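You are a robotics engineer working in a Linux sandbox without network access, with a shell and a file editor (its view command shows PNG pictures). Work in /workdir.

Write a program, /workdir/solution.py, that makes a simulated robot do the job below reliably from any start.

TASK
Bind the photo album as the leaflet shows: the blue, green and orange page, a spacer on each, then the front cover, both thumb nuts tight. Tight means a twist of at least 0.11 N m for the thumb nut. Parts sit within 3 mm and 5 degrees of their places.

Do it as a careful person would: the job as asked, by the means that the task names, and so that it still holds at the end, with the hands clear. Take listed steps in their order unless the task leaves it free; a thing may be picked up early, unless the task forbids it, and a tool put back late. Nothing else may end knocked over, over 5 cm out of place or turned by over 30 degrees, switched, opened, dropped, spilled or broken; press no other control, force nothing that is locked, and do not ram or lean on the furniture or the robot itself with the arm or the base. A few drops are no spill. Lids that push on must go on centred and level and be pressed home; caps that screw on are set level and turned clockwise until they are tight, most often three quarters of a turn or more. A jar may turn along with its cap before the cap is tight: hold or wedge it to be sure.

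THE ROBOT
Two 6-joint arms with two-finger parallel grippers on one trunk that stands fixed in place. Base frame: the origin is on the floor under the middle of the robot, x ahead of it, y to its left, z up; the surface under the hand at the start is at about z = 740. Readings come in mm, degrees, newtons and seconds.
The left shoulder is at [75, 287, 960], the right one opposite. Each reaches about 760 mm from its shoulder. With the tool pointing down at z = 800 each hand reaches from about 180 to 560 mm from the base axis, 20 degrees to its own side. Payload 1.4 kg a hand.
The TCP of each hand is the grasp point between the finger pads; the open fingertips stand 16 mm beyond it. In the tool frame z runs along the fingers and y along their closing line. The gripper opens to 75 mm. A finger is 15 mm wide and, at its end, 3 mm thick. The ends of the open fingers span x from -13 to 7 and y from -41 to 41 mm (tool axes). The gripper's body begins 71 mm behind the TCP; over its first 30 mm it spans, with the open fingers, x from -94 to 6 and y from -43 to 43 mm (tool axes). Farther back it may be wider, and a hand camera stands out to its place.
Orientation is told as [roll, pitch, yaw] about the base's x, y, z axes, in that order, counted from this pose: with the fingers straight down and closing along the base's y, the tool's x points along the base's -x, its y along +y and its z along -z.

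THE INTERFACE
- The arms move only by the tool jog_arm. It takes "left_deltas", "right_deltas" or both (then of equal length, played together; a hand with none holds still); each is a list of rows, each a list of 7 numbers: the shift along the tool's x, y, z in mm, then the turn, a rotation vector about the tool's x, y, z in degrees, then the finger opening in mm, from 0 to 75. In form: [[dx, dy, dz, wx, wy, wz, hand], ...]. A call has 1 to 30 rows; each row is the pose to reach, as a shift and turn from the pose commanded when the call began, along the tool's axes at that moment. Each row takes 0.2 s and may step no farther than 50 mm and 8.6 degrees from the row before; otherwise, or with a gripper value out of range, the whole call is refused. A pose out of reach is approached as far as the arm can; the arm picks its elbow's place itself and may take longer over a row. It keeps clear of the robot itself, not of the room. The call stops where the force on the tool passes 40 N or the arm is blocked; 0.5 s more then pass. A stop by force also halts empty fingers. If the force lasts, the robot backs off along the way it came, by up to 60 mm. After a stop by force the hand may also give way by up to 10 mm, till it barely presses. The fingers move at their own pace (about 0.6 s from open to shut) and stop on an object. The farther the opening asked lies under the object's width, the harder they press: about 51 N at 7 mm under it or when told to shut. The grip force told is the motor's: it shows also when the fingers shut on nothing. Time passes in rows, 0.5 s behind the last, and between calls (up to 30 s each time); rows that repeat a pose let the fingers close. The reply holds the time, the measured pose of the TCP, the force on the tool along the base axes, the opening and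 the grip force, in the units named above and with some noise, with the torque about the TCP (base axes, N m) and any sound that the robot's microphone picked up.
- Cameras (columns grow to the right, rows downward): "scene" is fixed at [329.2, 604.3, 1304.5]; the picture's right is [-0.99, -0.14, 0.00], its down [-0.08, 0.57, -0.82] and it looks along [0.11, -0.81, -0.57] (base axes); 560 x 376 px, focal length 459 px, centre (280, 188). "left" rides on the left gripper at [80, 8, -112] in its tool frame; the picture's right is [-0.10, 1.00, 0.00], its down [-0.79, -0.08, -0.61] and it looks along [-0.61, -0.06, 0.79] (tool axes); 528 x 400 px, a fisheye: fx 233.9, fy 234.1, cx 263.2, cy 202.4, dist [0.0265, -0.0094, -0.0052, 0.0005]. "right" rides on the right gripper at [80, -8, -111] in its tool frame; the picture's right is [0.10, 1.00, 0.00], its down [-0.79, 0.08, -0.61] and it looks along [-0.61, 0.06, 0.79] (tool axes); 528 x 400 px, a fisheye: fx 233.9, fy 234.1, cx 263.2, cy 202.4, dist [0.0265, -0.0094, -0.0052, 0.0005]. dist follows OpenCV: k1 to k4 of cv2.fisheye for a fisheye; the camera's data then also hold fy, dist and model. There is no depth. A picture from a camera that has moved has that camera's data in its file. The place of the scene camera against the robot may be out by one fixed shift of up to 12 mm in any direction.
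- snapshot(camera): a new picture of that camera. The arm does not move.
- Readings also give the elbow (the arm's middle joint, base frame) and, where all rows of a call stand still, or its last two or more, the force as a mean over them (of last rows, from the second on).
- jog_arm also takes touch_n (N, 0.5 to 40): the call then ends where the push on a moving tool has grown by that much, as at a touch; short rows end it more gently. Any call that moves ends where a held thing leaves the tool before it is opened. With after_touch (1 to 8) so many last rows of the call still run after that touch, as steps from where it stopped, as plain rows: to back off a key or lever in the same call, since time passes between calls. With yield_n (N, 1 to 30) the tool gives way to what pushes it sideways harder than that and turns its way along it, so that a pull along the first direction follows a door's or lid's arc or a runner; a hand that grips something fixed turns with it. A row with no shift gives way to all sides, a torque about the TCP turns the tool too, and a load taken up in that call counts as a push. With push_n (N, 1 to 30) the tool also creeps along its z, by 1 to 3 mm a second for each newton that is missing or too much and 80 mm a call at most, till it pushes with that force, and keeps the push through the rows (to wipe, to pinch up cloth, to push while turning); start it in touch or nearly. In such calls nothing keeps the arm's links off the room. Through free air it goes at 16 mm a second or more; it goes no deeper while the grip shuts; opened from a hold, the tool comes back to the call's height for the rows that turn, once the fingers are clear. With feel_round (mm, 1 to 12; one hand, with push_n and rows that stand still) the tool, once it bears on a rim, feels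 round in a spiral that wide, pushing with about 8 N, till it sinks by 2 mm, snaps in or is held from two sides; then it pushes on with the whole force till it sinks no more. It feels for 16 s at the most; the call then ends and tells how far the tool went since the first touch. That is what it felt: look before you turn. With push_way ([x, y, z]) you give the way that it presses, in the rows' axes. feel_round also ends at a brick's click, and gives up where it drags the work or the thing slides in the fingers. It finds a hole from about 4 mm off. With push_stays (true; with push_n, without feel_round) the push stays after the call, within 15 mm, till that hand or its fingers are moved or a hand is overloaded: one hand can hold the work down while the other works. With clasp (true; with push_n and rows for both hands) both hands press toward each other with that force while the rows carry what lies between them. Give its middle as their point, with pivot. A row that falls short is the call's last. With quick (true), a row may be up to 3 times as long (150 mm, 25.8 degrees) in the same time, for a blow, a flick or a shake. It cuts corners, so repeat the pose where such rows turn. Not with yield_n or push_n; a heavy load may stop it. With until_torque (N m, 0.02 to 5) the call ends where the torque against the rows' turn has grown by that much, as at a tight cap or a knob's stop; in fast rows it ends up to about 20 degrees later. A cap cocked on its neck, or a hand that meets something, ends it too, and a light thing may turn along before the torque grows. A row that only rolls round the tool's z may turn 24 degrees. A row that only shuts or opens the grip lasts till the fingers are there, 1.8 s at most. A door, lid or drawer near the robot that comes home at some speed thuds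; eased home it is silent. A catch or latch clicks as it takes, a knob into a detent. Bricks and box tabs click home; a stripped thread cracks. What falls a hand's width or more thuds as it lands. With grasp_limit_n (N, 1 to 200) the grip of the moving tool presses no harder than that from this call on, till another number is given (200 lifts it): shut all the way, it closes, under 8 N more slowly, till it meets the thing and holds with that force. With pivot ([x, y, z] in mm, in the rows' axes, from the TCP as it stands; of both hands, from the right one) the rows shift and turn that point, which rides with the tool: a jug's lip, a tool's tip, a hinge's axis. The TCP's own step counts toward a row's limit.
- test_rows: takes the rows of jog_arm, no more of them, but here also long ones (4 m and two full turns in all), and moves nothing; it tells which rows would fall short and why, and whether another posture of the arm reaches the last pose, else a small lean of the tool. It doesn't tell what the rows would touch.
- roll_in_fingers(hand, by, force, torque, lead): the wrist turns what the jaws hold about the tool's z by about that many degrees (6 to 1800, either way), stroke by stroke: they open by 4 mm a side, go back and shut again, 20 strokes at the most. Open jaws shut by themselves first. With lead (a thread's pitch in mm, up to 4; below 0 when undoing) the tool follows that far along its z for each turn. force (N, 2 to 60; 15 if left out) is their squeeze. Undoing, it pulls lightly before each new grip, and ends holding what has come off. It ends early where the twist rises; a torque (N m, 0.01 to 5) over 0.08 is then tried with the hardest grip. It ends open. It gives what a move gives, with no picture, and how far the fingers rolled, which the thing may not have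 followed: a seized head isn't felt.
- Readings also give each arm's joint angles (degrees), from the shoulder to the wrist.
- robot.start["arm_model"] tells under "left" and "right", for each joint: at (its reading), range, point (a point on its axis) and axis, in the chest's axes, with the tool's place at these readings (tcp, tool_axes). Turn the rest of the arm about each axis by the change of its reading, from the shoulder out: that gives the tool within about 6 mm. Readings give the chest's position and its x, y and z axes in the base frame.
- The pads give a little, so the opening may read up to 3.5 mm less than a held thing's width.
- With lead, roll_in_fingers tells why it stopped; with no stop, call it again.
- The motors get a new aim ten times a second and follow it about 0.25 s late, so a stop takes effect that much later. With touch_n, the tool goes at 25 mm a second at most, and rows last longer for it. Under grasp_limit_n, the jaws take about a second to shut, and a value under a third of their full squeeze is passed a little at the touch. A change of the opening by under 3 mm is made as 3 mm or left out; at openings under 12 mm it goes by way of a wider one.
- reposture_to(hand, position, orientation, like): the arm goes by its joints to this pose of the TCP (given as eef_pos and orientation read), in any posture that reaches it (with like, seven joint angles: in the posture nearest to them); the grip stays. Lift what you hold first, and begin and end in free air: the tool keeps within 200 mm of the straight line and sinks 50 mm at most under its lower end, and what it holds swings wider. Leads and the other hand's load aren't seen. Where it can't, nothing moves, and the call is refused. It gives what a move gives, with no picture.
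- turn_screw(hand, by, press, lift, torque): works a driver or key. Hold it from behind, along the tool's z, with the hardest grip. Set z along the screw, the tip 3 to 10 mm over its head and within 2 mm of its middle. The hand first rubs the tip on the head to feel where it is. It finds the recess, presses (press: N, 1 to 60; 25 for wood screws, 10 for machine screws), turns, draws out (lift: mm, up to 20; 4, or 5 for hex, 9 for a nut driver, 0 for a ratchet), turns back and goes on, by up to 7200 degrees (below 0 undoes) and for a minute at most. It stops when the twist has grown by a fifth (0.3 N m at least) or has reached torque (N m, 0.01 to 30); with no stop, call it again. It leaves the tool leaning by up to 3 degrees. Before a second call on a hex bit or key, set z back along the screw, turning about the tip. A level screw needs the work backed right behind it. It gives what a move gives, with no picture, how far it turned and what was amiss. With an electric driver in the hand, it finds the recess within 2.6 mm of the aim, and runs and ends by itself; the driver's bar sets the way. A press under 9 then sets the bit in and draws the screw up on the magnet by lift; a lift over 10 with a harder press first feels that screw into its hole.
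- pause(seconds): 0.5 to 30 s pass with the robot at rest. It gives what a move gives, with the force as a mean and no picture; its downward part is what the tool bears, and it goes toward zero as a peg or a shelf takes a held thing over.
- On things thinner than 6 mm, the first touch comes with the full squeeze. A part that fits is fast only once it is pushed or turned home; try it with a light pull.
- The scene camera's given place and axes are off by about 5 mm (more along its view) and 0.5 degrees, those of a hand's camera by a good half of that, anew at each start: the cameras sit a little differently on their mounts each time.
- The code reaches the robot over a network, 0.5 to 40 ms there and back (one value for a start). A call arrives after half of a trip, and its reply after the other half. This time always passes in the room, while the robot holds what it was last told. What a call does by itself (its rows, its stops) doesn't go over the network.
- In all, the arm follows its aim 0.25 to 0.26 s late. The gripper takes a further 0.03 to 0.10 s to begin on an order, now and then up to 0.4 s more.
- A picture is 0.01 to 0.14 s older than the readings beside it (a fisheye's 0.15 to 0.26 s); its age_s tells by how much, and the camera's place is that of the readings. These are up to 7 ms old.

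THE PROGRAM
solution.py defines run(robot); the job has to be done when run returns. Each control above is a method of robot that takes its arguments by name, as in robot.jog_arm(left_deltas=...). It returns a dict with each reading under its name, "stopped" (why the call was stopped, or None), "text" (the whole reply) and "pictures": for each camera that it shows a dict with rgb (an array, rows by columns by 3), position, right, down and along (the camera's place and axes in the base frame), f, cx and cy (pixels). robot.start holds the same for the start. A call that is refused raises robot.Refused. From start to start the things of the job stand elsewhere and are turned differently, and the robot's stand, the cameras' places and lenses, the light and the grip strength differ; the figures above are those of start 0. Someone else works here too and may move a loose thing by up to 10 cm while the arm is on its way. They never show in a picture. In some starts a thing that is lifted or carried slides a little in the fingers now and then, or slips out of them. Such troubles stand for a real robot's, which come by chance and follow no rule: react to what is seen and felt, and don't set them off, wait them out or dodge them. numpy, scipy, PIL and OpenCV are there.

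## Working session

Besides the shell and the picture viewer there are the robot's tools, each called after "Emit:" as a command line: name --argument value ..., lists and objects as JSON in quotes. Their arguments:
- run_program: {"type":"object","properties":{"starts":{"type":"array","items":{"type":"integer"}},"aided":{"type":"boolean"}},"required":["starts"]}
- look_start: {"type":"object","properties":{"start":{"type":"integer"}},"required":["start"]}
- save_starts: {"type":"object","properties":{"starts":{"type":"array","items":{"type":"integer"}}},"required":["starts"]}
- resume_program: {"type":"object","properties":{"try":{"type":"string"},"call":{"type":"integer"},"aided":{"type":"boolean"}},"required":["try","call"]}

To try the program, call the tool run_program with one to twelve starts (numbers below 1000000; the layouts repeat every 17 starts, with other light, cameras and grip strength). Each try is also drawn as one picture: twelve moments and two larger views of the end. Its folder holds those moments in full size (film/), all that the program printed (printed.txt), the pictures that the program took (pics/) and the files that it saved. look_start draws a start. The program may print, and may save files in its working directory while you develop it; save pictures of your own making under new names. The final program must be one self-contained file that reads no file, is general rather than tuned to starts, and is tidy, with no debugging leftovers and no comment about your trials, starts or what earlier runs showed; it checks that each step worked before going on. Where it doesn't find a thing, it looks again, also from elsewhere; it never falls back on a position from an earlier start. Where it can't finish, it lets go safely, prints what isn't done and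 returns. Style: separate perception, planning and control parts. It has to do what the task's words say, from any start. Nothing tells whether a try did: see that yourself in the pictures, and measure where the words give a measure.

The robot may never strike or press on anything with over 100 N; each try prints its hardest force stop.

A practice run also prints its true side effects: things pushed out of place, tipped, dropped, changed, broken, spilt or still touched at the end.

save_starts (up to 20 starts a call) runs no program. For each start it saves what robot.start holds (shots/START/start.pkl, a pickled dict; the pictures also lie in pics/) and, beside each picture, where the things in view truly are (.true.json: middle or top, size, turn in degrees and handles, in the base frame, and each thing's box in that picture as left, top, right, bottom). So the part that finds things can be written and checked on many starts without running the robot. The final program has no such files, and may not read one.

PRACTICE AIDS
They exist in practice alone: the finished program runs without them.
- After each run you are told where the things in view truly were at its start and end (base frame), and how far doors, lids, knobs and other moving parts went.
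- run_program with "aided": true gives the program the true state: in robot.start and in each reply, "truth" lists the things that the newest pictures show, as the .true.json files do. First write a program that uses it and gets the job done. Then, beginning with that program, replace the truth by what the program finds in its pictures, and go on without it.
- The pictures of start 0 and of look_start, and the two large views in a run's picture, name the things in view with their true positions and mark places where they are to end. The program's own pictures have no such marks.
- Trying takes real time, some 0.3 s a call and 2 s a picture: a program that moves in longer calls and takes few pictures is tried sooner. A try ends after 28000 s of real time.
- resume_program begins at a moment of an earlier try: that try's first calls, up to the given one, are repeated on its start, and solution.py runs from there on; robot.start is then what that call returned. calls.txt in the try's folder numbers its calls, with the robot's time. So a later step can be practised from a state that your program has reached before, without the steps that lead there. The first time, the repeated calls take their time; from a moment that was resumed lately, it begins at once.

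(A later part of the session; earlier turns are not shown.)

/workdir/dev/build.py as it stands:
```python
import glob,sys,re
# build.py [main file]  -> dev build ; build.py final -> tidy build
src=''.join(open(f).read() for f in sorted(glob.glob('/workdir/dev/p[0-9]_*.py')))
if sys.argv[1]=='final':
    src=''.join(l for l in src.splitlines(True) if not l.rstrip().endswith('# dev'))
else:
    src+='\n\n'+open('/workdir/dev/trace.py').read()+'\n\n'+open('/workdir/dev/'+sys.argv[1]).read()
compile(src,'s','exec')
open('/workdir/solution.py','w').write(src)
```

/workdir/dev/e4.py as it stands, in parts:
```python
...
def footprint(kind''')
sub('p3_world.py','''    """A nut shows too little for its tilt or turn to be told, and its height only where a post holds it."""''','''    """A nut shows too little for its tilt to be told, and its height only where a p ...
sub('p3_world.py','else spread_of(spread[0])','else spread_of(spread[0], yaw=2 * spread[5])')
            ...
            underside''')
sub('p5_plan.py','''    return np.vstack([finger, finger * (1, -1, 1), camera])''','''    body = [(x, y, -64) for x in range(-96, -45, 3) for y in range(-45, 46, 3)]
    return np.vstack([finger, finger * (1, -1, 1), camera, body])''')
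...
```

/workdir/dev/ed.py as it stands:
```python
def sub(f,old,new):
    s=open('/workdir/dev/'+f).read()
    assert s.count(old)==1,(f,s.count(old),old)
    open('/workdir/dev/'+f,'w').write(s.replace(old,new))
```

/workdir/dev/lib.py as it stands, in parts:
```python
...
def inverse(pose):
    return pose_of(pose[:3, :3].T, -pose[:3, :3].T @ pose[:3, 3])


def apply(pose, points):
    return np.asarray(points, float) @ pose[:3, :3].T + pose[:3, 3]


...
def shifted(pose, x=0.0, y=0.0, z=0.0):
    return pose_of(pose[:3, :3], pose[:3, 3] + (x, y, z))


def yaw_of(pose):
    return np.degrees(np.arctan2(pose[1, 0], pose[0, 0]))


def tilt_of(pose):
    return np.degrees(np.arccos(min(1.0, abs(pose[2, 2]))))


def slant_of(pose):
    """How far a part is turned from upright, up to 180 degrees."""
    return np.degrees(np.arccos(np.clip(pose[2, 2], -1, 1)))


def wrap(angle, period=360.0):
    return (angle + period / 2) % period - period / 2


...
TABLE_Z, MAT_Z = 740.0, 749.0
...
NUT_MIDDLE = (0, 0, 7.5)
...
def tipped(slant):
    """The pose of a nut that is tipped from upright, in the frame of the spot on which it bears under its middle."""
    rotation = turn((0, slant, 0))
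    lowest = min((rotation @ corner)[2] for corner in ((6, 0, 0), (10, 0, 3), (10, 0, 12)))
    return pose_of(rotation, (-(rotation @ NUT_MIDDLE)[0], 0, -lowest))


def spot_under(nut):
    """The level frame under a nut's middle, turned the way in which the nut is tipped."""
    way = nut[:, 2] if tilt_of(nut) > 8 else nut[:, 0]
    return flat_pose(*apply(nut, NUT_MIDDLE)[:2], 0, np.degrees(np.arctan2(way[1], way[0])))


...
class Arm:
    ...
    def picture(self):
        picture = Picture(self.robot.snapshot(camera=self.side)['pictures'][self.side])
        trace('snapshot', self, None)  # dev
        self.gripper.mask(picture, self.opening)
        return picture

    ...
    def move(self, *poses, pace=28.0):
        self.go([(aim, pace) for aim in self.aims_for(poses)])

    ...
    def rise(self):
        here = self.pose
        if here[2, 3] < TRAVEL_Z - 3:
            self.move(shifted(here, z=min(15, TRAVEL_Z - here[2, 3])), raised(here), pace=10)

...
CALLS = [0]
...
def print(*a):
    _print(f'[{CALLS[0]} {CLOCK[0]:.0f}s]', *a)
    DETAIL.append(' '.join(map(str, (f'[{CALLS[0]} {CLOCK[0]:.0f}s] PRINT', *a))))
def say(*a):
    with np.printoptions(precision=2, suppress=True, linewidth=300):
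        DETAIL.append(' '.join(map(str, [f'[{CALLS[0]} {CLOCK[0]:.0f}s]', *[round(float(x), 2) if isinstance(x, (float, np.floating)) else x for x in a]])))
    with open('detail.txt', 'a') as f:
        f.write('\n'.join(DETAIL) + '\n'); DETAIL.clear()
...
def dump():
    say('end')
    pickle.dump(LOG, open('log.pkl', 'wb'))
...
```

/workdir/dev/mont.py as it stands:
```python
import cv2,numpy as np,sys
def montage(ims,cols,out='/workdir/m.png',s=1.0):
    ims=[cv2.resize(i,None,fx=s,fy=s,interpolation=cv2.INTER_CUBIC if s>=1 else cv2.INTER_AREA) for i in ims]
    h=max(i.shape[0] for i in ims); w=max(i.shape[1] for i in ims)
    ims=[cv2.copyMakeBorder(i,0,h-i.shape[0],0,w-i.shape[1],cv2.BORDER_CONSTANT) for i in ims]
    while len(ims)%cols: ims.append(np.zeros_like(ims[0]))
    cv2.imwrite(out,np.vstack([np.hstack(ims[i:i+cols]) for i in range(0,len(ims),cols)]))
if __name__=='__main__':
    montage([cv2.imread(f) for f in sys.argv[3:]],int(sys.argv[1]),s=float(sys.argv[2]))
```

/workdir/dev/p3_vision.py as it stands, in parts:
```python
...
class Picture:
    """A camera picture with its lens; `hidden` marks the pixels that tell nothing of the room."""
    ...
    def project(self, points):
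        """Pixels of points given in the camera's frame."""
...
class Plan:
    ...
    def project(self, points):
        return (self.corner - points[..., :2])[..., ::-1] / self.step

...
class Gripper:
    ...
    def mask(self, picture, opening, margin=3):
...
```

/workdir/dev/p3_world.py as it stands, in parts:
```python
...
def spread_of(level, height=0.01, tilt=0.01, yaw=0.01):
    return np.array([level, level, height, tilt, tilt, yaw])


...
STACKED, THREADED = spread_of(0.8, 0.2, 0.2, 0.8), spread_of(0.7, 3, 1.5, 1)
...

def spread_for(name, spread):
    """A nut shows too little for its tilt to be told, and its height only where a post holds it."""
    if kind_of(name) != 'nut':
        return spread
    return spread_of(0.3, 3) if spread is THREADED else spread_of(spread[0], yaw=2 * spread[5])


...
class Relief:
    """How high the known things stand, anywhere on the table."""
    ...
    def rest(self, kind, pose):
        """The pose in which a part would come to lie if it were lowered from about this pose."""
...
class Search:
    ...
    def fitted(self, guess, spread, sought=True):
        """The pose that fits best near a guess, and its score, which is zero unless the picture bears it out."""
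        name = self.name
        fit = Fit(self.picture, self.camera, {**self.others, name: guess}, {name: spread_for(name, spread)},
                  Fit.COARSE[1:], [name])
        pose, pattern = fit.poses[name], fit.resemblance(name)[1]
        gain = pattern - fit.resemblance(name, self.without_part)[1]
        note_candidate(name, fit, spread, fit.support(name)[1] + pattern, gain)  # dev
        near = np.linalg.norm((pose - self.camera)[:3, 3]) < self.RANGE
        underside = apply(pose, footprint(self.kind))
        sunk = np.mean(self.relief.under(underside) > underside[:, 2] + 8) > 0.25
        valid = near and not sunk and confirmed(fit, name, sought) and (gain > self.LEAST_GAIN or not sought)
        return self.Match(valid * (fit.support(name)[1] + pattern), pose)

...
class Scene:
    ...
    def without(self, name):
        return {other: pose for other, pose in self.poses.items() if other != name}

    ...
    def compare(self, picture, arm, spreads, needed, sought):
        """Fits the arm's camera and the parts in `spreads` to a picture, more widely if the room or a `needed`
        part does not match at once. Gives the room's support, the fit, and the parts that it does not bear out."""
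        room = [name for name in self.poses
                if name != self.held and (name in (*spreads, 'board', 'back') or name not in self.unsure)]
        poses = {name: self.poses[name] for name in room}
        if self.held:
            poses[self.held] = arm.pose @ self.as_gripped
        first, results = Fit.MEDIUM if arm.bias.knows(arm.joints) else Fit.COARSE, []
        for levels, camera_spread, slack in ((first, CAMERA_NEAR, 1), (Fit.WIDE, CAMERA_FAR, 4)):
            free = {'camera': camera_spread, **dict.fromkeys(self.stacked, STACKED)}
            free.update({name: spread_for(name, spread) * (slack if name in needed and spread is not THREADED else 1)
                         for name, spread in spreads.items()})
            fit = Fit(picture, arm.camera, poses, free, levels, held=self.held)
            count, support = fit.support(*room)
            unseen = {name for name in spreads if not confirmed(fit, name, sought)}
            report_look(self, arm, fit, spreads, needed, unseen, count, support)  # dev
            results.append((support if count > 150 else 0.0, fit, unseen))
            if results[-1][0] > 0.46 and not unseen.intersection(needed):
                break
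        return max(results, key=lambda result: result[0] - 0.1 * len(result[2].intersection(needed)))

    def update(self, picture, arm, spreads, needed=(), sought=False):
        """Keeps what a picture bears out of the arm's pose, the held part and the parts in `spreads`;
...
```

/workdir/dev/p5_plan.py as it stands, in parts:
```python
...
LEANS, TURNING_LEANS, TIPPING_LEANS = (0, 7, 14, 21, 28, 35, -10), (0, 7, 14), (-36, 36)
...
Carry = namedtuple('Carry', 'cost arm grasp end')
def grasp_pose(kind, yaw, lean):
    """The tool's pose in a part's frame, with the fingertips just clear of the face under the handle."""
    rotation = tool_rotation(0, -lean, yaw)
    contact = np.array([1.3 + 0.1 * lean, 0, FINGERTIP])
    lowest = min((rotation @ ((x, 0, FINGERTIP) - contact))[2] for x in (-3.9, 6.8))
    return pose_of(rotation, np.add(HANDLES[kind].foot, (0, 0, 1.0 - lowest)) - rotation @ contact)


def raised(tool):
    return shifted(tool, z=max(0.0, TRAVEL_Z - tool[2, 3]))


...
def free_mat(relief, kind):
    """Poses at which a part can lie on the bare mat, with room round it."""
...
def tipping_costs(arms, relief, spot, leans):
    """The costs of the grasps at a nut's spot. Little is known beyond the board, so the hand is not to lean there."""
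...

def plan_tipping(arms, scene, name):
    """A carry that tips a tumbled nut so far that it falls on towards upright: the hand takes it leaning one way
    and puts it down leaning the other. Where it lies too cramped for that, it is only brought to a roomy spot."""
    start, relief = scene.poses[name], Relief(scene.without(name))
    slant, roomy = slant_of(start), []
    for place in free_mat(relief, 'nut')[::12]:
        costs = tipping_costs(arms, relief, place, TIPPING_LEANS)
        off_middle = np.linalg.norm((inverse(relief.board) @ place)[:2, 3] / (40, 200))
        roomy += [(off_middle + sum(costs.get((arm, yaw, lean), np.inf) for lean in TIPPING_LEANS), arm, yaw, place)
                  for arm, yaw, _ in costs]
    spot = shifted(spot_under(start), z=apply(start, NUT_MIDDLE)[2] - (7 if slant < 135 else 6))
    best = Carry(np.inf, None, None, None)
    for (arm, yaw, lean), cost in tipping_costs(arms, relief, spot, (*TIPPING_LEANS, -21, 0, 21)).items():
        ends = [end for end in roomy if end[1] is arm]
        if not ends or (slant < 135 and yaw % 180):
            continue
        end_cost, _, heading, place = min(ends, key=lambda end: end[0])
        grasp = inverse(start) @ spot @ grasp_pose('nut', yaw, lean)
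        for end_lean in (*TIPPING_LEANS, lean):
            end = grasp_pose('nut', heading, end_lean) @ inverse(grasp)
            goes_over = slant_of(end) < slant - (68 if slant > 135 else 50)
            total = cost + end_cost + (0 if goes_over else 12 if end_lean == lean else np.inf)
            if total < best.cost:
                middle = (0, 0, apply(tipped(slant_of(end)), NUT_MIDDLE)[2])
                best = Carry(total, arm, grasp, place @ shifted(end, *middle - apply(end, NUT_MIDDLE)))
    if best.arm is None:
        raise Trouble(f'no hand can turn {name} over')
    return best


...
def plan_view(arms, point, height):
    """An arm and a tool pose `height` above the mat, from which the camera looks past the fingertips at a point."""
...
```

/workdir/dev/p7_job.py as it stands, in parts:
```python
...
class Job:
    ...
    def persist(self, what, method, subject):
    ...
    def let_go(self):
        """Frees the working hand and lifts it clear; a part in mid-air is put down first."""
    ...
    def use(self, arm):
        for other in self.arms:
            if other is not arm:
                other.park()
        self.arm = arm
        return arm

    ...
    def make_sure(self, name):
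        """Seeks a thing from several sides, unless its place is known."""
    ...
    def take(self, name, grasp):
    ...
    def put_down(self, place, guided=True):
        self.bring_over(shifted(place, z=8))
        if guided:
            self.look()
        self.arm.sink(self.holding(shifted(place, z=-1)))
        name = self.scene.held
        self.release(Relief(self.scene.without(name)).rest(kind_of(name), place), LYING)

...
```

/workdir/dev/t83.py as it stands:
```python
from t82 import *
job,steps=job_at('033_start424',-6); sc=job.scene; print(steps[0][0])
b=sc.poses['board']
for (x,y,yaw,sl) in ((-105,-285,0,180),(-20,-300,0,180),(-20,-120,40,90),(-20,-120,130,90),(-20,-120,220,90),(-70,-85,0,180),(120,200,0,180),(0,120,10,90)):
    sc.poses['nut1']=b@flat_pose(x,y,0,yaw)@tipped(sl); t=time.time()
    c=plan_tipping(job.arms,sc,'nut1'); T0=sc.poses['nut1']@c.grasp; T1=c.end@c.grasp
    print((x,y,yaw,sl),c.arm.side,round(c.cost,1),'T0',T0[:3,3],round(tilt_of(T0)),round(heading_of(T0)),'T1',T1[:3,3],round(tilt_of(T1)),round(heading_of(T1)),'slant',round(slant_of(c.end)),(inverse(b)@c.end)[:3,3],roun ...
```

```bash
cd /workdir/dev; export OMP_NUM_THREADS=1 OPENBLAS_NUM_THREADS=1; cat > e5.py <<'E'
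from ed import sub
sub('p3_world.py','''def spread_for(name, spread):
    """A nut shows too little for its tilt to be told, and its height only where a post holds it."""
''','''def spread_for(name, pose, spread):
    """A nut does not show its tilt; it shows its turn only on its side, and its height only on a post."""
''')
sub('p3_world.py','''    return spread_of(0.3, 3) if spread is THREADED else spread_of(spread[0], yaw=2 * spread[5])''',
'''    if spread is THREADED:
        return spread_of(0.3, 3)
    return spread_of(spread[0], yaw=4 * spread[5]) if tilt_of(pose) > 45 else spread_of(spread[0])''')
sub('p3_world.py','{name: spread_for(name, spread)},','{name: spread_for(name, guess, spread)},')
sub('p3_world.py','''            free.update({name: spread_for(name, spread) * (slack if name in needed and spread is not THREADED else 1)
                         for name, spread in spreads.items()})
''','''            for name, spread in spreads.items():
                loose = name in needed and spread is not THREADED
                free[name] = spread_for(name, poses[name], spread) * (slack if loose else 1)
''')
sub('p5_plan.py','''    slant, roomy = slant_of(start), []
    for place in free_mat(relief, 'nut')[::12]:
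        costs = tipping_costs(arms, relief, place, TIPPING_LEANS)
        off_middle = np.linalg.norm((inverse(relief.board) @ place)[:2, 3] / (40, 200))
        roomy += [(off_middle + sum(costs.get((arm, yaw, lean), np.inf) for lean in TIPPING_LEANS), arm, yaw, place)
                  for arm, yaw, _ in costs]
    spot''','''    slant, roomy = slant_of(start), roomy_spots(arms, relief)
    spot''')
sub('p5_plan.py','''        ends = [end for end in roomy if end[1] is arm]
        if not ends or (slant < 135 and yaw % 180):
            continue
        end_cost, _, heading, place = min(ends, key=lambda end: end[0])
''','''        if arm not in roomy or (slant < 135 and yaw % 180):
            continue
        end_cost, place, heading = roomy[arm]
''')
sub('p5_plan.py','''def plan_tipping(''','''def roomy_spots(arms, relief):
    """{arm: (cost, spot, yaw)}: where on the mat, well inside its rim, a hand can best lean both ways over a nut."""
    best = {}
    for spot in free_mat(relief, 'nut')[::3]:
        off_middle = np.linalg.norm((inverse(relief.board) @ spot)[:2, 3] / (40, 150))
        costs = tipping_costs(arms, relief, spot, TIPPING_LEANS) if off_middle < 2.2 else {}
        for arm, yaw, _ in costs:
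            cost = off_middle + sum(costs.get((arm, yaw, lean), np.inf) for lean in TIPPING_LEANS)
            if cost < best.get(arm, [np.inf])[0]:
                best[arm] = cost, spot, yaw
    return best


def plan_tipping(''')
E
python e5.py; python t83.py
cat > x13.py <<'E'
SHOTS = []
def untip(job, name, rng):
    """dev: tips a nut away from upright"""
    scene, arms = job.scene, job.arms[1:]
    start, relief = scene.poses[name], Relief(scene.without(name))
    slant, roomy = slant_of(start), roomy_spots(arms, relief)
    spot = shifted(spot_under(start), z=apply(start, NUT_MIDDLE)[2] - (7 if slant > 45 else 7))
    best = Carry(np.inf, None, None, None)
    for (arm, yaw, lean), cost in tipping_costs(arms, relief, spot, (-38, 38, -21, 0, 21)).items():
        if 45 < slant < 135 and yaw % 180: continue
        end_cost, place, heading = roomy[arm]
        grasp = inverse(start) @ spot @ grasp_pose('nut', yaw, lean)
        for end_lean in (-38, 38, lean):
            end = grasp_pose('nut', heading, end_lean) @ inverse(grasp)
            over = slant_of(end) > slant + (74 if slant < 45 else 50)
            total = cost + end_cost + (0 if over else 12 if end_lean == lean else np.inf)
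            if total < best.cost:
                middle = (0, 0, apply(tipped(slant_of(end)), NUT_MIDDLE)[2])
                best = Carry(total, arm, grasp, place @ shifted(end, *middle - apply(end, NUT_MIDDLE)))
    return best
def nut_truth(job, name, truth):
    board = [t for t in truth if 'board' in t['name']]
    off = job.scene.poses['board'][:2, 3] - board[0]['centre'][:2] if board else 0
    other = job.scene.poses['nut1' if name == 'nut2' else 'nut2'][:2, 3]
    nuts = [dict(t, xy=np.array(t['centre'][:2]) + off) for t in truth if 'nut' in t['name']]
    nuts = [t for t in nuts if np.linalg.norm(t['xy'] - other) > 12]
    return nuts[0] if nuts else None
def survey(job, name, rng):
    scene = job.scene
    for height, jitter in ((140, 50), (45, 15), (30, 10)):
        point = scene.poses[name][:3, 3] + ((40 if height > 100 else 20), 0, 0) + np.r_[rng.uniform(-jitter, jitter, 2), 0]
        arm, tool = plan_view(job.arms[1:], point, height)
        arm.grip = 75.0
        if height > 100: arm.move(raised(arm.pose), raised(tool), tool)
        else: arm.move(tool)
        reply = job.robot.snapshot(camera='right'); picture = Picture(reply['pictures']['right']); arm.gripper.mask(picture, arm.opening)
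        CALLS[0] += 1
        scene.unsure.add(name); scene.update(picture, arm, {}); scene.unsure.discard(name)
        truth = nut_truth(job, name, reply['truth'])
        SHOTS.append(dict(data=reply['pictures']['right'], hidden=picture.hidden, camera=arm.camera, poses=dict(scene.poses), name=name, truth=truth, height=height))
        say('TRUTH', truth and (truth['xy'], truth['tilt'], truth['yaw'], truth['centre'][2]), 'thought', apply(scene.poses[name], (0, 0, 6)), slant_of(scene.poses[name]), yaw_of(spot_under(scene.poses[name])))
        if truth:
            pose = scene.poses[name]
            if abs(wrap(truth['tilt'] - slant_of(pose), 360)) > 30:
                pose = shifted(spot_under(pose), z=MAT_Z) @ tipped(90 * round(truth['tilt'] / 90))
            miss = truth['xy'] - apply(pose, (0, 0, 6))[:2]
            scene.poses[name] = shifted(pose, *miss) if np.linalg.norm(miss) > 4 else pose
    arm.rise()
def run(robot):
    rng = np.random.default_rng(int(abs(robot.start['right_eef_pos'][0]) * 10))
    try:
        job = Job(robot); scene = job.scene
        steps = job.steps()
        job.persist(*steps[0]); job.persist(*steps[2]); name = 'nut2'
        job.make_sure(name); survey(job, name, rng)
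        down = False
        for k in range(7):
            slant = slant_of(scene.poses[name])
            down = down or slant > 135 or k > 3
            if down and slant < 45: break
            carry = plan_tipping(job.arms[1:], scene, name) if down else untip(job, name, rng)
            print('tip', round(slant), '->', round(slant_of(carry.end)), 'cost', round(carry.cost, 1))
            try:
                job.use(carry.arm); job.take(name, carry.grasp); job.put_down(carry.end)
            except Trouble as trouble:
                print('trouble', trouble); job.let_go()
                scene.poses[name] = Relief(scene.without(name)).rest('nut', scene.poses[name]); scene.unsure.discard(name)
            survey(job, name, rng)
            print('now', SHOTS[-1]['truth'] and SHOTS[-1]['truth']['tilt'])
    except Exception:
        say(traceback.format_exc()); print('crash')
    finally:
        dump(); pickle.dump(SHOTS, open('shots.pkl', 'wb'))
E
python build.py x13.py
```

```text
[202 0s] put on nut1
[202 0s] (-105, -285, 0, 180) right 13.4 T0 [ 251.17 -263.13  766.62] 36 -62 T1 [ 371.72 -201.74  768.91] 36 -62 slant 108 [   8.57 -211.18   13.22] 11.3
[202 0s] (-20, -300, 0, 180) right 12.8 T0 [ 332.74 -285.86  766.62] 36 -2 T1 [ 371.72 -201.74  768.91] 36 -62 slant 108 [   8.57 -211.18   13.22] 11.2
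[202 0s] (-20, -120, 40, 90) right 21.9 T0 [ 346.05 -105.41  770.1 ] 0 38 T1 [ 367.26 -193.28  770.1 ] 0 -62 slant 90 [   1.25 -198.5    10.  ] 10.2
[202 0s] (-20, -120, 130, 90) right 11.2 T0 [ 343.55 -104.3   771.5 ] 21 -52 T1 [ 370.93 -200.24  767.39] 36 -62 slant 33 [   7.04 -208.54    3.27] 10.0
[202 0s] (-20, -120, 220, 90) right 11.0 T0 [ 343.12 -107.69  771.5 ] 21 38 T1 [ 370.93 -200.24  767.39] 36 -62 slant 33 [   7.04 -208.54    3.27] 9.7
[202 0s] (-70, -85, 0, 180) right 13.4 T0 [299.85 -75.73 764.91] 36 -62 T1 [ 362.66 -184.52  770.38] 36 -62 slant 108 [   1.43 -198.82   13.22] 9.6
[202 0s] (120, 200, 0, 180) left 13.0 T0 [492.32 208.23 766.62] 36 -2 T1 [374.6  252.32 768.91] 36 58 slant 108 [ -6.43 236.18  13.22] 9.8
[202 0s] (0, 120, 10, 90) left 21.9 T0 [375.75 132.99 770.1 ] 0 8 T1 [369.5  244.23 770.1 ] 0 58 slant 90 [-13.75 223.5   10.  ] 9.7
```

Emit:
run_program --starts '[500,503,504,507,509,511]' --aided true

```text
start 500: the program ran to its end; ended at 182 s after 101 calls; force stops 0; side effects: none; picture: runs/035_start500/film.png
truly, at the start (base frame, mm): album page middle [562.0, 130.0, 762.0], turned -90.0 degrees; album spacer middle [414.0, -5.0, 753.0], turned -90.0 degrees; album page middle [562.0, 335.0, 762.0], turned -90.0 degrees; album spacer middle [414.0, -55.0, 753.0], turned -90.0 degrees; album page middle [412.0, 335.0, 762.0], turned -90.0 degrees; album spacer middle [414.0, -105.0, 753.0], turned -90.0 degrees; front cover middle [562.0, -60.0, 763.0], turned -90.0 degrees; thumb nut middle [379.0, -165.0, 755.0], turned -90.0 degrees; thumb nut middle [439.0, -165.0, 755.0], turned -90.0 degrees; back cover middle [414.0, 130.0, 775.0], turned -90.0 degrees; photo album project board middle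 [484.0, 120.0, 748.0], turned -90.0 degrees; yellow rainbow t-shirt middle [594.0, -399.0, 773.0], its own corners (two of the hem, then the upper outer ends) [[528.0, -402.0, 741.0], [584.0, -404.0, 741.0], [622.0, -497.0, 741.0], [537.0, -321.0, 746.0]], the middle of its top edge [677.0, -405.0, 742.0], 20% lying open
truly, at the end (base frame, mm): album page middle [562.0, 130.0, 762.0], turned -90.0 degrees; album spacer middle [414.0, -5.0, 753.0], turned -90.0 degrees; album page middle [562.0, 335.0, 762.0], turned -90.0 degrees; album spacer middle [414.0, -55.0, 753.0], turned -90.0 degrees; album page middle [412.0, 335.0, 762.0], turned -90.0 degrees; album spacer middle [414.0, -105.0, 753.0], turned -90.0 degrees; front cover middle [562.0, -60.0, 763.0], turned -90.0 degrees; thumb nut middle [379.0, -165.0, 755.0], turned -90.0 degrees; thumb nut middle [449.0, -150.0, 755.0], turned -83.0 degrees; yellow rainbow t-shirt middle [594.0, -399.0, 773.0], its own corners (two of the hem, then the upper outer ends) [[528.0, -402.0, 741.0], [584.0, -404.0, 741.0], [622.0, -497.0, 741.0], [537.0, -321.0, 746.0]], the middle of its top edge [677.0, -405.0, 742.0], 20% lying open; photo album project board middle [484.0, 120.0, 748.0], turned -90.0 degrees; back cover middle [414.0, 130.0, 775.0], turned -90.0 degrees; photo album leaflet middle [754.0, 155.0, 873.0], turned -92.0 degrees
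[18 27s] tip 0 -> 76 cost 33.8
[39 65s] now 90
[39 65s] tip 90 -> 149 cost 32.0
[60 105s] now 180
[60 105s] tip 180 -> 108 cost 33.4
[81 144s] now 90
[81 144s] tip 90 -> 33 cost 31.9
[101 182s] now 0

start 503: the program ran to its end; ended at 139 s after 82 calls; force stops 0; side effects: none; picture: runs/035_start503/film.png
truly, at the start (base frame, mm): album page middle [562.0, -70.0, 762.0], turned -90.0 degrees; album spacer middle [414.0, -205.0, 753.0], turned -90.0 degrees; album page middle [562.0, 135.0, 762.0], turned -90.0 degrees; album spacer middle [414.0, -255.0, 753.0], turned -90.0 degrees; album page middle [412.0, 135.0, 762.0], turned -90.0 degrees; album spacer middle [414.0, -305.0, 753.0], turned -90.0 degrees; front cover middle [562.0, -260.0, 763.0], turned -90.0 degrees; thumb nut middle [379.0, -365.0, 755.0], turned -90.0 degrees; thumb nut middle [439.0, -365.0, 755.0], turned -90.0 degrees; back cover middle [414.0, -70.0, 775.0], turned -90.0 degrees; photo album project board middle [484.0, -80.0, 748.0], turned -90.0 degrees
truly, at the end (base frame, mm): album page middle [562.0, -70.0, 762.0], turned -90.0 degrees; album spacer middle [414.0, -205.0, 753.0], turned -90.0 degrees; album page middle [562.0, 135.0, 762.0], turned -90.0 degrees; album spacer middle [414.0, -255.0, 753.0], turned -90.0 degrees; album page middle [412.0, 135.0, 762.0], turned -90.0 degrees; album spacer middle [414.0, -305.0, 753.0], turned -90.0 degrees; front cover middle [562.0, -260.0, 763.0], turned -90.0 degrees; thumb nut middle [381.0, -366.0, 755.0], turned -97.0 degrees; thumb nut middle [445.0, -365.0, 755.0], turned -91.0 degrees; yellow rainbow t-shirt middle [594.0, -599.0, 773.0], its own corners (two of the hem, then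 the upper outer ends) [[528.0, -602.0, 741.0], [584.0, -604.0, 741.0], [622.0, -698.0, 741.0], [536.0, -521.0, 746.0]], the middle of its top edge [677.0, -605.0, 742.0], 20% lying open; photo album project board middle [484.0, -80.0, 748.0], turned -90.0 degrees; back cover middle [414.0, -70.0, 775.0], turned -90.0 degrees
[18 25s] tip 0 -> 76 cost 54.4
[23 37s] trouble the grip on nut2 is 0 mm wide
[33 51s] now 0
[33 51s] tip 0 -> 76 cost 34.1
[40 68s] trouble the grip on nut2 is 0 mm wide
[50 82s] now 0
[50 82s] tip 0 -> 76 cost 34.1
[55 94s] trouble the grip on nut2 is 0 mm wide
[65 108s] now 0
[65 108s] tip 0 -> 76 cost 34.1
[72 124s] trouble the grip on nut2 is 0 mm wide
[82 139s] now 0

start 504: the program ran to its end; ended at 340 s after 177 calls; force stops 0; side effects: none; picture: runs/035_start504/film.png
truly, at the start (base frame, mm): album page middle [512.0, -20.0, 762.0], turned -90.0 degrees; album spacer middle [364.0, -155.0, 753.0], turned -90.0 degrees; album page middle [512.0, 185.0, 762.0], turned -90.0 degrees; album spacer middle [364.0, -205.0, 753.0], turned -90.0 degrees; album page middle [362.0, 185.0, 762.0], turned -90.0 degrees; album spacer middle [364.0, -255.0, 753.0], turned -90.0 degrees; front cover middle [512.0, -210.0, 763.0], turned -90.0 degrees; thumb nut middle [314.0, -332.0, 755.0], turned -165.0 degrees; thumb nut middle [403.0, -328.0, 755.0], turned -172.0 degrees; back cover middle [364.0, -20.0, 775.0], turned -90.0 degrees; photo album project board middle [434.0, -30.0, 748.0], turned -90.0 degrees
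truly, at the end (base frame, mm): album page middle [512.0, -20.0, 762.0], turned -90.0 degrees; album spacer middle [364.0, -155.0, 753.0], turned -90.0 degrees; album page middle [512.0, 185.0, 762.0], turned -90.0 degrees; album spacer middle [364.0, -205.0, 753.0], turned -90.0 degrees; album page middle [362.0, 185.0, 762.0], turned -90.0 degrees; album spacer middle [364.0, -255.0, 753.0], turned -90.0 degrees; front cover middle [512.0, -211.0, 763.0], turned -91.0 degrees; thumb nut middle [424.0, -315.0, 755.0], turned -155.0 degrees; thumb nut middle [399.0, -373.0, 746.0], turned 168.0 degrees; yellow rainbow t-shirt middle [544.0, -549.0, 773.0], its own corners (two of the hem, then the upper outer ends) [[478.0, -552.0, 741.0], [534.0, -554.0, 741.0], [572.0, -648.0, 741.0], [486.0, -471.0, 746.0]], the middle of its top edge [627.0, -555.0, 742.0], 20% lying open; photo album project board middle [434.0, -30.0, 748.0], turned -90.0 degrees; back cover middle [364.0, -20.0, 775.0], turned -90.0 degrees; photo album leaflet middle [735.0, -22.0, 873.0], turned -89.0 degrees
[20 34s] tip 0 -> 76 cost 34.6
[41 75s] now 90
[41 75s] tip 90 -> 90 cost 43.9
[62 113s] now 90
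[62 113s] tip 90 -> 90 cost 43.9
[90 169s] now 90
[90 169s] tip 90 -> 149 cost 33.0
[111 211s] now 180
[111 211s] tip 180 -> 108 cost 34.2
[132 251s] now 90
[132 251s] tip 90 -> 90 cost 43.9
[156 299s] now 90
[156 299s] tip 90 -> 33 cost 33.0
[177 340s] now 0

start 507: the program ran to its end; ended at 219 s after 124 calls; force stops 0; side effects: none; picture: runs/035_start507/film.png
truly, at the start (base frame, mm): album page middle [462.0, 30.0, 762.0], turned -90.0 degrees; album spacer middle [314.0, -105.0, 753.0], turned -90.0 degrees; album page middle [462.0, 235.0, 762.0], turned -90.0 degrees; album spacer middle [314.0, -155.0, 753.0], turned -90.0 degrees; album page middle [312.0, 235.0, 762.0], turned -90.0 degrees; album spacer middle [314.0, -205.0, 753.0], turned -90.0 degrees; front cover middle [473.0, -173.0, 763.0], turned 65.0 degrees; thumb nut middle [279.0, -265.0, 755.0], turned -90.0 degrees; thumb nut middle [339.0, -265.0, 755.0], turned -90.0 degrees; back cover middle [314.0, 30.0, 775.0], turned -90.0 degrees; photo album project board middle [384.0, 20.0, 748.0], turned -90.0 degrees; photo album leaflet middle [671.0, 47.0, 873.0], turned -90.0 degrees
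truly, at the end (base frame, mm): album page middle [462.0, 30.0, 762.0], turned -90.0 degrees; album spacer middle [314.0, -105.0, 753.0], turned -90.0 degrees; album page middle [462.0, 235.0, 762.0], turned -90.0 degrees; album spacer middle [314.0, -155.0, 753.0], turned -90.0 degrees; album page middle [312.0, 235.0, 762.0], turned -90.0 degrees; album spacer middle [314.0, -205.0, 753.0], turned -90.0 degrees; front cover middle [473.0, -173.0, 763.0], turned 65.0 degrees; thumb nut middle [279.0, -265.0, 755.0], turned -90.0 degrees; thumb nut middle [353.0, -248.0, 755.0], turned -99.0 degrees; photo album project board middle [384.0, 20.0, 748.0], turned -90.0 degrees; back cover middle [314.0, 30.0, 775.0], turned -90.0 degrees; yellow rainbow t-shirt middle [494.0, -499.0, 773.0], its own corners (two of the hem, then the upper outer ends) [[428.0, -502.0, 741.0], [484.0, -504.0, 741.0], [522.0, -597.0, 741.0], [436.0, -421.0, 746.0]], the middle of its top edge [577.0, -505.0, 742.0], 20% lying open; photo album leaflet middle [671.0, 47.0, 873.0], turned -90.0 degrees
[18 24s] tip 0 -> 76 cost 14.1
[27 45s] trouble the grip on nut2 is 0 mm wide
[37 59s] now 0
[37 59s] tip 0 -> 76 cost 14.7
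[58 97s] now 90
[58 97s] tip 90 -> 149 cost 11.6
[78 134s] now 180
[78 134s] tip 180 -> 108 cost 13.7
[91 162s] trouble nut2 is not where it should be
[100 174s] now 90
[100 174s] tip 90 -> 33 cost 11.6
[124 219s] now 0

start 509: the program ran to its end; ended at 253 s after 143 calls; force stops 0; side effects: none; picture: runs/035_start509/film.png
truly, at the start (base frame, mm): album page middle [462.0, 30.0, 762.0], turned -90.0 degrees; album spacer middle [314.0, -105.0, 753.0], turned -90.0 degrees; album page middle [462.0, 235.0, 762.0], turned -90.0 degrees; album spacer middle [314.0, -155.0, 753.0], turned -90.0 degrees; album page middle [312.0, 235.0, 762.0], turned -90.0 degrees; album spacer middle [314.0, -205.0, 753.0], turned -90.0 degrees; front cover middle [462.0, -160.0, 763.0], turned -90.0 degrees; thumb nut middle [296.0, -275.0, 755.0], turned -67.0 degrees; thumb nut middle [339.0, -265.0, 755.0], turned -90.0 degrees; back cover middle [314.0, 30.0, 775.0], turned -90.0 degrees; photo album project board middle [384.0, 20.0, 748.0], turned -90.0 degrees; photo album leaflet middle [655.0, 68.0, 873.0], turned -89.0 degrees
truly, at the end (base frame, mm): album page middle [462.0, 30.0, 762.0], turned -90.0 degrees; album spacer middle [314.0, -105.0, 753.0], turned -90.0 degrees; album page middle [462.0, 235.0, 762.0], turned -90.0 degrees; album spacer middle [314.0, -155.0, 753.0], turned -90.0 degrees; album page middle [312.0, 235.0, 762.0], turned -90.0 degrees; album spacer middle [314.0, -205.0, 753.0], turned -90.0 degrees; front cover middle [462.0, -160.0, 763.0], turned -90.0 degrees; thumb nut middle [343.0, -240.0, 755.0], turned 8.0 degrees; thumb nut middle [325.0, -268.0, 755.0], turned -80.0 degrees; photo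 album project board middle [384.0, 20.0, 748.0], turned -90.0 degrees; back cover middle [314.0, 30.0, 775.0], turned -90.0 degrees; yellow rainbow t-shirt middle [494.0, -499.0, 773.0], its own corners (two of the hem, then the upper outer ends) [[428.0, -502.0, 741.0], [484.0, -504.0, 741.0], [522.0, -597.0, 741.0], [436.0, -421.0, 746.0]], the middle of its top edge [577.0, -505.0, 742.0], 20% lying open; photo album leaflet middle [655.0, 68.0, 873.0], turned -89.0 degrees
[18 25s] tip 0 -> 76 cost 34.4
[44 73s] now 90
[44 73s] tip 90 -> 149 cost 32.0
[47 81s] trouble the right arm does not reach [ 332. -242.  797.]
[57 96s] now 90
[57 96s] tip 90 -> 149 cost 32.1
[79 139s] now 180
[79 139s] tip 180 -> 108 cost 33.4
[89 160s] trouble the fingers do not get round nut2
[99 174s] now 180
[99 174s] tip 180 -> 108 cost 33.5
[110 195s] trouble the right arm stopped in row 7 (right hand): the held thing left the tool; the commanded pose is now the measured one
[120 208s] now 90
[120 208s] tip 90 -> 33 cost 31.9
[143 253s] now 0

start 511: the program ran to its end; ended at 186 s after 102 calls; force stops 0; side effects: none; picture: runs/035_start511/film.png
truly, at the start (base frame, mm): album page middle [512.0, 30.0, 762.0], turned -90.0 degrees; album spacer middle [364.0, -105.0, 753.0], turned -90.0 degrees; album page middle [512.0, 235.0, 762.0], turned -90.0 degrees; album spacer middle [364.0, -155.0, 753.0], turned -90.0 degrees; album page middle [362.0, 235.0, 762.0], turned -90.0 degrees; album spacer middle [364.0, -205.0, 753.0], turned -90.0 degrees; front cover middle [512.0, -160.0, 763.0], turned -90.0 degrees; thumb nut middle [329.0, -265.0, 755.0], turned -90.0 degrees; thumb nut middle [389.0, -265.0, 755.0], turned -90.0 degrees; back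 cover middle [364.0, 30.0, 775.0], turned -90.0 degrees; photo album project board middle [434.0, 20.0, 748.0], turned -90.0 degrees
truly, at the end (base frame, mm): album page middle [512.0, 30.0, 762.0], turned -90.0 degrees; album spacer middle [364.0, -105.0, 753.0], turned -90.0 degrees; album page middle [512.0, 235.0, 762.0], turned -90.0 degrees; album spacer middle [364.0, -155.0, 753.0], turned -90.0 degrees; album page middle [362.0, 235.0, 762.0], turned -90.0 degrees; album spacer middle [364.0, -205.0, 753.0], turned -90.0 degrees; front cover middle [512.0, -160.0, 763.0], turned -90.0 degrees; thumb nut middle [329.0, -265.0, 755.0], turned -90.0 degrees; thumb nut middle [400.0, -251.0, 755.0], turned -85.0 degrees; yellow rainbow t-shirt middle [544.0, -499.0, 773.0], its own corners (two of the hem, then the upper outer ends) [[478.0, -502.0, 741.0], [534.0, -504.0, 741.0], [572.0, -598.0, 741.0], [486.0, -421.0, 746.0]], the middle of its top edge [627.0, -505.0, 742.0], 20% lying open; photo album project board middle [434.0, 20.0, 748.0], turned -90.0 degrees; back cover middle [364.0, 30.0, 775.0], turned -90.0 degrees; photo album leaflet middle [719.0, 35.0, 873.0], turned -91.0 degrees
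[18 26s] tip 0 -> 76 cost 33.6
[41 70s] now 90
[41 70s] tip 90 -> 149 cost 31.8
[61 108s] now 180
[61 108s] tip 180 -> 108 cost 33.2
[82 147s] now 90
[82 147s] tip 90 -> 33 cost 31.8
[102 186s] now 0
```

```bash
cd /workdir/runs; for r in 035_start503 035_start507; do echo "## $r"; grep -E "PRINT|grasp miss|closed|TRUTH" $r/detail.txt | cut -c1-170 | head -32; done; echo "## 504"; grep -E "PRINT|found|TRUTH|closed" 035_start504/detail.txt | cut -c1-150
```

```text
## 035_start503
[13 19s] TRUTH (array([ 376.54, -356.56]), 0, -90.0, 755.0) thought [ 449.08 -358.56  755.  ] 0.0 2.51
[15 21s] TRUTH (array([ 376.54, -356.56]), 0, -90.0, 755.0) thought [ 376.54 -356.56  755.  ] 0.0 2.51
[17 23s] TRUTH (array([ 376.54, -356.56]), 0, -90.0, 755.0) thought [ 376.54 -356.56  755.  ] 0.0 2.51
[18 25s] PRINT tip 0 -> 76 cost 54.4
[20 32s] grasp miss [-0.41 -0.47 -1.87  0.08  0.01  0.57]
[22 36s] grasp miss [-0.99 -1.07 -0.97  0.28  0.07  0.24]
[23 37s] closed 0.0
[23 37s] PRINT trouble the grip on nut2 is 0 mm wide
[28 45s] TRUTH (array([ 436.54, -356.56]), 0, -90.0, 755.0) thought [ 376.45 -353.53  767.01] 0.0 2.51
[30 47s] TRUTH (array([ 436.54, -356.56]), 0, -90.0, 755.0) thought [ 436.54 -356.56  767.01] 0.0 2.51
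[32 49s] TRUTH (array([ 436.54, -356.56]), 0, -90.0, 755.0) thought [ 436.54 -356.56  767.01] 0.0 2.51
[33 51s] PRINT now 0
[33 51s] PRINT tip 0 -> 76 cost 34.1
[35 58s] grasp miss [-9.02  4.14 -0.69  0.04  0.2   0.26]
[37 62s] grasp miss [-0.35  0.63  0.46 -0.03 -0.27 -0.  ]
[39 66s] grasp miss [ 1.01  0.02 -1.06 -0.07  0.03  0.22]
[40 68s] closed 0.0
[40 68s] PRINT trouble the grip on nut2 is 0 mm wide
[45 76s] TRUTH (array([ 436.54, -356.56]), 0, -90.0, 755.0) thought [ 443.63 -359.12  755.  ] 0.0 2.51
[47 78s] TRUTH (array([ 436.54, -356.56]), 0, -90.0, 755.0) thought [ 436.54 -356.56  755.  ] 0.0 2.51
[49 79s] TRUTH (array([ 436.54, -356.56]), 0, -90.0, 755.0) thought [ 436.54 -356.56  755.  ] 0.0 2.51
[50 82s] PRINT now 0
[50 82s] PRINT tip 0 -> 76 cost 34.1
[52 88s] grasp miss [ 0.71  2.75  1.08 -0.13 -0.2   0.19]
[54 92s] grasp miss [-0.92  0.98 -0.5  -0.05  0.13  0.17]
[55 94s] closed 0.0
[55 94s] PRINT trouble the grip on nut2 is 0 mm wide
[60 102s] TRUTH (array([ 442.54, -356.56]), 0, -91.0, 755.0) thought [ 437.02 -359.28  755.  ] 0.0 2.51
[62 104s] TRUTH (array([ 442.54, -356.56]), 0, -91.0, 755.0) thought [ 442.54 -356.56  755.  ] 0.0 2.51
[64 105s] TRUTH (array([ 442.54, -356.56]), 0, -91.0, 755.0) thought [ 442.54 -356.56  755.  ] 0.0 2.51
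[65 108s] PRINT now 0
[65 108s] PRINT tip 0 -> 76 cost 34.1
## 035_start507
[13 18s] TRUTH (array([ 340.47, -261.4 ]), 0, -90.0, 755.0) thought [ 343.09 -262.1   755.  ] 0.0 0.58
[15 20s] TRUTH (array([ 340.47, -261.4 ]), 0, -90.0, 755.0) thought [ 343.09 -262.1   755.  ] 0.0 0.58
[17 22s] TRUTH (array([ 340.47, -261.4 ]), 0, -90.0, 755.0) thought [ 343.09 -262.1   755.  ] 0.0 0.58
[18 24s] PRINT tip 0 -> 76 cost 14.1
[20 31s] grasp miss [-2.78  0.4  -3.54 -0.53  0.29  0.78]
[22 35s] grasp miss [10.03 -6.28  0.02  0.41  0.19  0.05]
[24 39s] grasp miss [-1.92  0.81 -1.3  -0.29  0.39 -0.09]
[26 43s] grasp miss [-1.07  0.43  0.32 -0.08  0.01  0.02]
[27 45s] closed 0.0
[27 45s] PRINT trouble the grip on nut2 is 0 mm wide
[32 53s] TRUTH (array([ 313.47, -247.4 ]), 0, -98.0, 755.0) thought [ 334.81 -256.29  755.  ] 0.0 0.58
[34 55s] TRUTH (array([ 313.47, -247.4 ]), 0, -98.0, 755.0) thought [ 313.47 -247.4   755.  ] 0.0 0.58
[36 56s] TRUTH (array([ 313.47, -247.4 ]), 0, -98.0, 755.0) thought [ 313.47 -247.4   755.  ] 0.0 0.58
[37 59s] PRINT now 0
[37 59s] PRINT tip 0 -> 76 cost 14.7
[39 65s] grasp miss [ 1.5  -0.37 -0.84 -0.57 -0.6  -0.04]
[41 69s] grasp miss [ 1.01 -0.2   0.53  0.07 -0.05 -0.06]
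[42 70s] closed 17.4
[53 91s] TRUTH (array([ 342.47, -241.4 ]), 90, -120.0, 758.0) thought [ 343.8  -240.84  759.  ] 90.0 151.32
[55 93s] TRUTH (array([ 342.47, -241.4 ]), 90, -120.0, 758.0) thought [ 343.8  -240.84  759.  ] 90.0 151.32
[57 94s] TRUTH (array([ 342.47, -241.4 ]), 90, -120.0, 758.0) thought [ 343.8  -240.84  759.  ] 90.0 151.32
[58 97s] PRINT now 90
[58 97s] PRINT tip 90 -> 149 cost 11.6
[60 103s] grasp miss [ 0.58  0.51 -1.59  0.01 -0.29  1.45]
[62 106s] grasp miss [ 0.2  -0.91 -0.04  0.03  0.02 -2.31]
[63 108s] closed 17.4
[73 127s] TRUTH (array([ 339.47, -240.4 ]), 180, -144.0, 755.0) thought [ 343.13 -240.52  755.  ] 180.0 -29.42
[75 130s] TRUTH (array([ 339.47, -240.4 ]), 180, -144.0, 755.0) thought [ 343.13 -240.52  755.  ] 180.0 -29.42
[77 131s] TRUTH (array([ 339.47, -240.4 ]), 180, -144.0, 755.0) thought [ 343.13 -240.52  755.  ] 180.0 -29.42
[78 134s] PRINT now 180
[78 134s] PRINT tip 180 -> 108 cost 13.7
[80 140s] grasp miss [-0.95  0.82 -1.11 -0.15 -0.02  0.68]
## 504
[13 19s] found nut2 [ 393.   -345.21  749.  ] -1.07 0.0 moved [ 13.65 -13.36  -0.     0.     0.     0.  ]
[15 28s] TRUTH (array([ 309.67, -349.73]), 0, -165.0, 755.0) thought [ 393.   -345.21  755.  ] 0.0 -1.07
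[17 30s] TRUTH (array([ 358.67, -314.73]), 0, -161.0, 755.0) thought [ 309.67 -349.73  755.  ] 0.0 -1.07
[19 32s] TRUTH (array([ 358.67, -314.73]), 0, -161.0, 755.0) thought [ 358.67 -314.73  755.  ] 0.0 -1.07
[20 34s] PRINT tip 0 -> 76 cost 34.6
[25 46s] closed 17.6
[36 69s] TRUTH (array([ 421.67, -323.73]), 90, 0.0, 758.0) thought [ 416.15 -324.43  759.01] 90.0 89.39
[38 71s] TRUTH (array([ 421.67, -323.73]), 90, 0.0, 758.0) thought [ 421.67 -323.73  759.01] 90.0 89.39
[40 72s] TRUTH (array([ 421.67, -323.73]), 90, 0.0, 758.0) thought [ 421.67 -323.73  759.01] 90.0 89.39
[41 75s] PRINT now 90
[41 75s] PRINT tip 90 -> 90 cost 43.9
[47 89s] closed 17.6
[57 107s] TRUTH (array([ 418.67, -330.73]), 90, 5.0, 758.0) thought [ 414.1  -327.86  759.01] 90.0 93.13
[59 109s] TRUTH (array([ 418.67, -330.73]), 90, 5.0, 758.0) thought [ 418.67 -330.73  759.01] 90.0 93.13
[61 111s] TRUTH (array([ 418.67, -330.73]), 90, 5.0, 758.0) thought [ 418.67 -330.73  759.01] 90.0 93.13
[62 113s] PRINT now 90
[62 113s] PRINT tip 90 -> 90 cost 43.9
[74 138s] closed 17.6
[85 164s] TRUTH (array([ 419.67, -326.73]), 90, 175.0, 758.0) thought [ 415.15 -327.28  759.01] 90.0 -95.56
[87 165s] TRUTH (array([ 419.67, -326.73]), 90, 175.0, 758.0) thought [ 419.67 -326.73  759.01] 90.0 -95.56
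[89 167s] TRUTH (array([ 419.67, -326.73]), 90, 175.0, 758.0) thought [ 419.67 -326.73  759.01] 90.0 -95.56
[90 169s] PRINT now 90
[90 169s] PRINT tip 90 -> 149 cost 33.0
[96 183s] closed 17.6
[106 204s] TRUTH (array([ 418.67, -331.73]), 180, -113.0, 755.0) thought [ 413.75 -332.16  755.01] 180.0 88.93
[108 206s] TRUTH (array([ 418.67, -331.73]), 180, -113.0, 755.0) thought [ 418.67 -331.73  755.01] 180.0 88.93
[110 208s] TRUTH (array([ 418.67, -331.73]), 180, -113.0, 755.0) thought [ 418.67 -331.73  755.01] 180.0 88.93
[111 211s] PRINT now 180
[111 211s] PRINT tip 180 -> 108 cost 34.2
[116 223s] closed 17.4
[127 245s] TRUTH (array([ 422.67, -320.73]), 90, 0.0, 758.0) thought [ 417.8  -320.72  759.01] 90.0 -85.3
[129 247s] TRUTH (array([ 422.67, -320.73]), 90, 0.0, 758.0) thought [ 422.67 -320.73  759.01] 90.0 -85.3
[131 248s] TRUTH (array([ 422.67, -320.73]), 90, 0.0, 758.0) thought [ 422.67 -320.73  759.01] 90.0 -85.3
[132 251s] PRINT now 90
[132 251s] PRINT tip 90 -> 90 cost 43.9
[140 268s] closed 17.6
[151 293s] TRUTH (array([ 420.67, -330.73]), 90, 176.0, 758.0) thought [ 416.25 -327.24  759.01] 90.0 87.42
[153 295s] TRUTH (array([ 420.67, -330.73]), 90, 176.0, 758.0) thought [ 420.67 -330.73  759.01] 90.0 87.42
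[155 296s] TRUTH (array([ 420.67, -330.73]), 90, 176.0, 758.0) thought [ 420.67 -330.73  759.01] 90.0 87.42
[156 299s] PRINT now 90
[156 299s] PRINT tip 90 -> 33 cost 33.0
[162 313s] closed 17.6
[172 334s] TRUTH (array([ 419.67, -332.73]), 0, -155.0, 755.0) thought [ 413.98 -325.56  755.01] 0.0 88.93
[174 337s] TRUTH (array([ 419.67, -332.73]), 0, -155.0, 755.0) thought [ 419.67 -332.73  755.01] 0.0 88.93
[176 338s] TRUTH (array([ 419.67, -332.73]), 0, -155.0, 755.0) thought [ 419.67 -332.73  755.01] 0.0 88.93
[177 340s] PRINT now 0
```

```bash
cd /workdir/dev; export OMP_NUM_THREADS=1 OPENBLAS_NUM_THREADS=1; cat > t84.py <<'E'
from load import *
ims=[]
for r in sorted(glob.glob('/workdir/runs/035_*')):
    S=pickle.load(open(r+'/shots.pkl','rb'))
    for s in S:
        if s['truth'] is None or s['height']==45: continue
        p=Picture(s['data']); u=p.project(apply(inverse(s['camera']),np.r_[s['truth']['xy'],s['truth']['centre'][2]])).round().astype(int)
        im=cv2.getRectSubPix(np.uint8(p.rgb[...,::-1]),(44,44),(float(u[0]),float(u[1]))); im=cv2.resize(im,None,fx=2.5,fy=2.5,interpolation=cv2.INTER_CUBIC)
        cv2.putText(im,f"{r[-3:]} {s['truth']['tilt']}",(2,10),0,0.35,(0,255,255),1); ims.append(im)
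montage(ims,14,s=1); print(len(ims))
E
python t84.py
```

```text
[0 0s] 72
```

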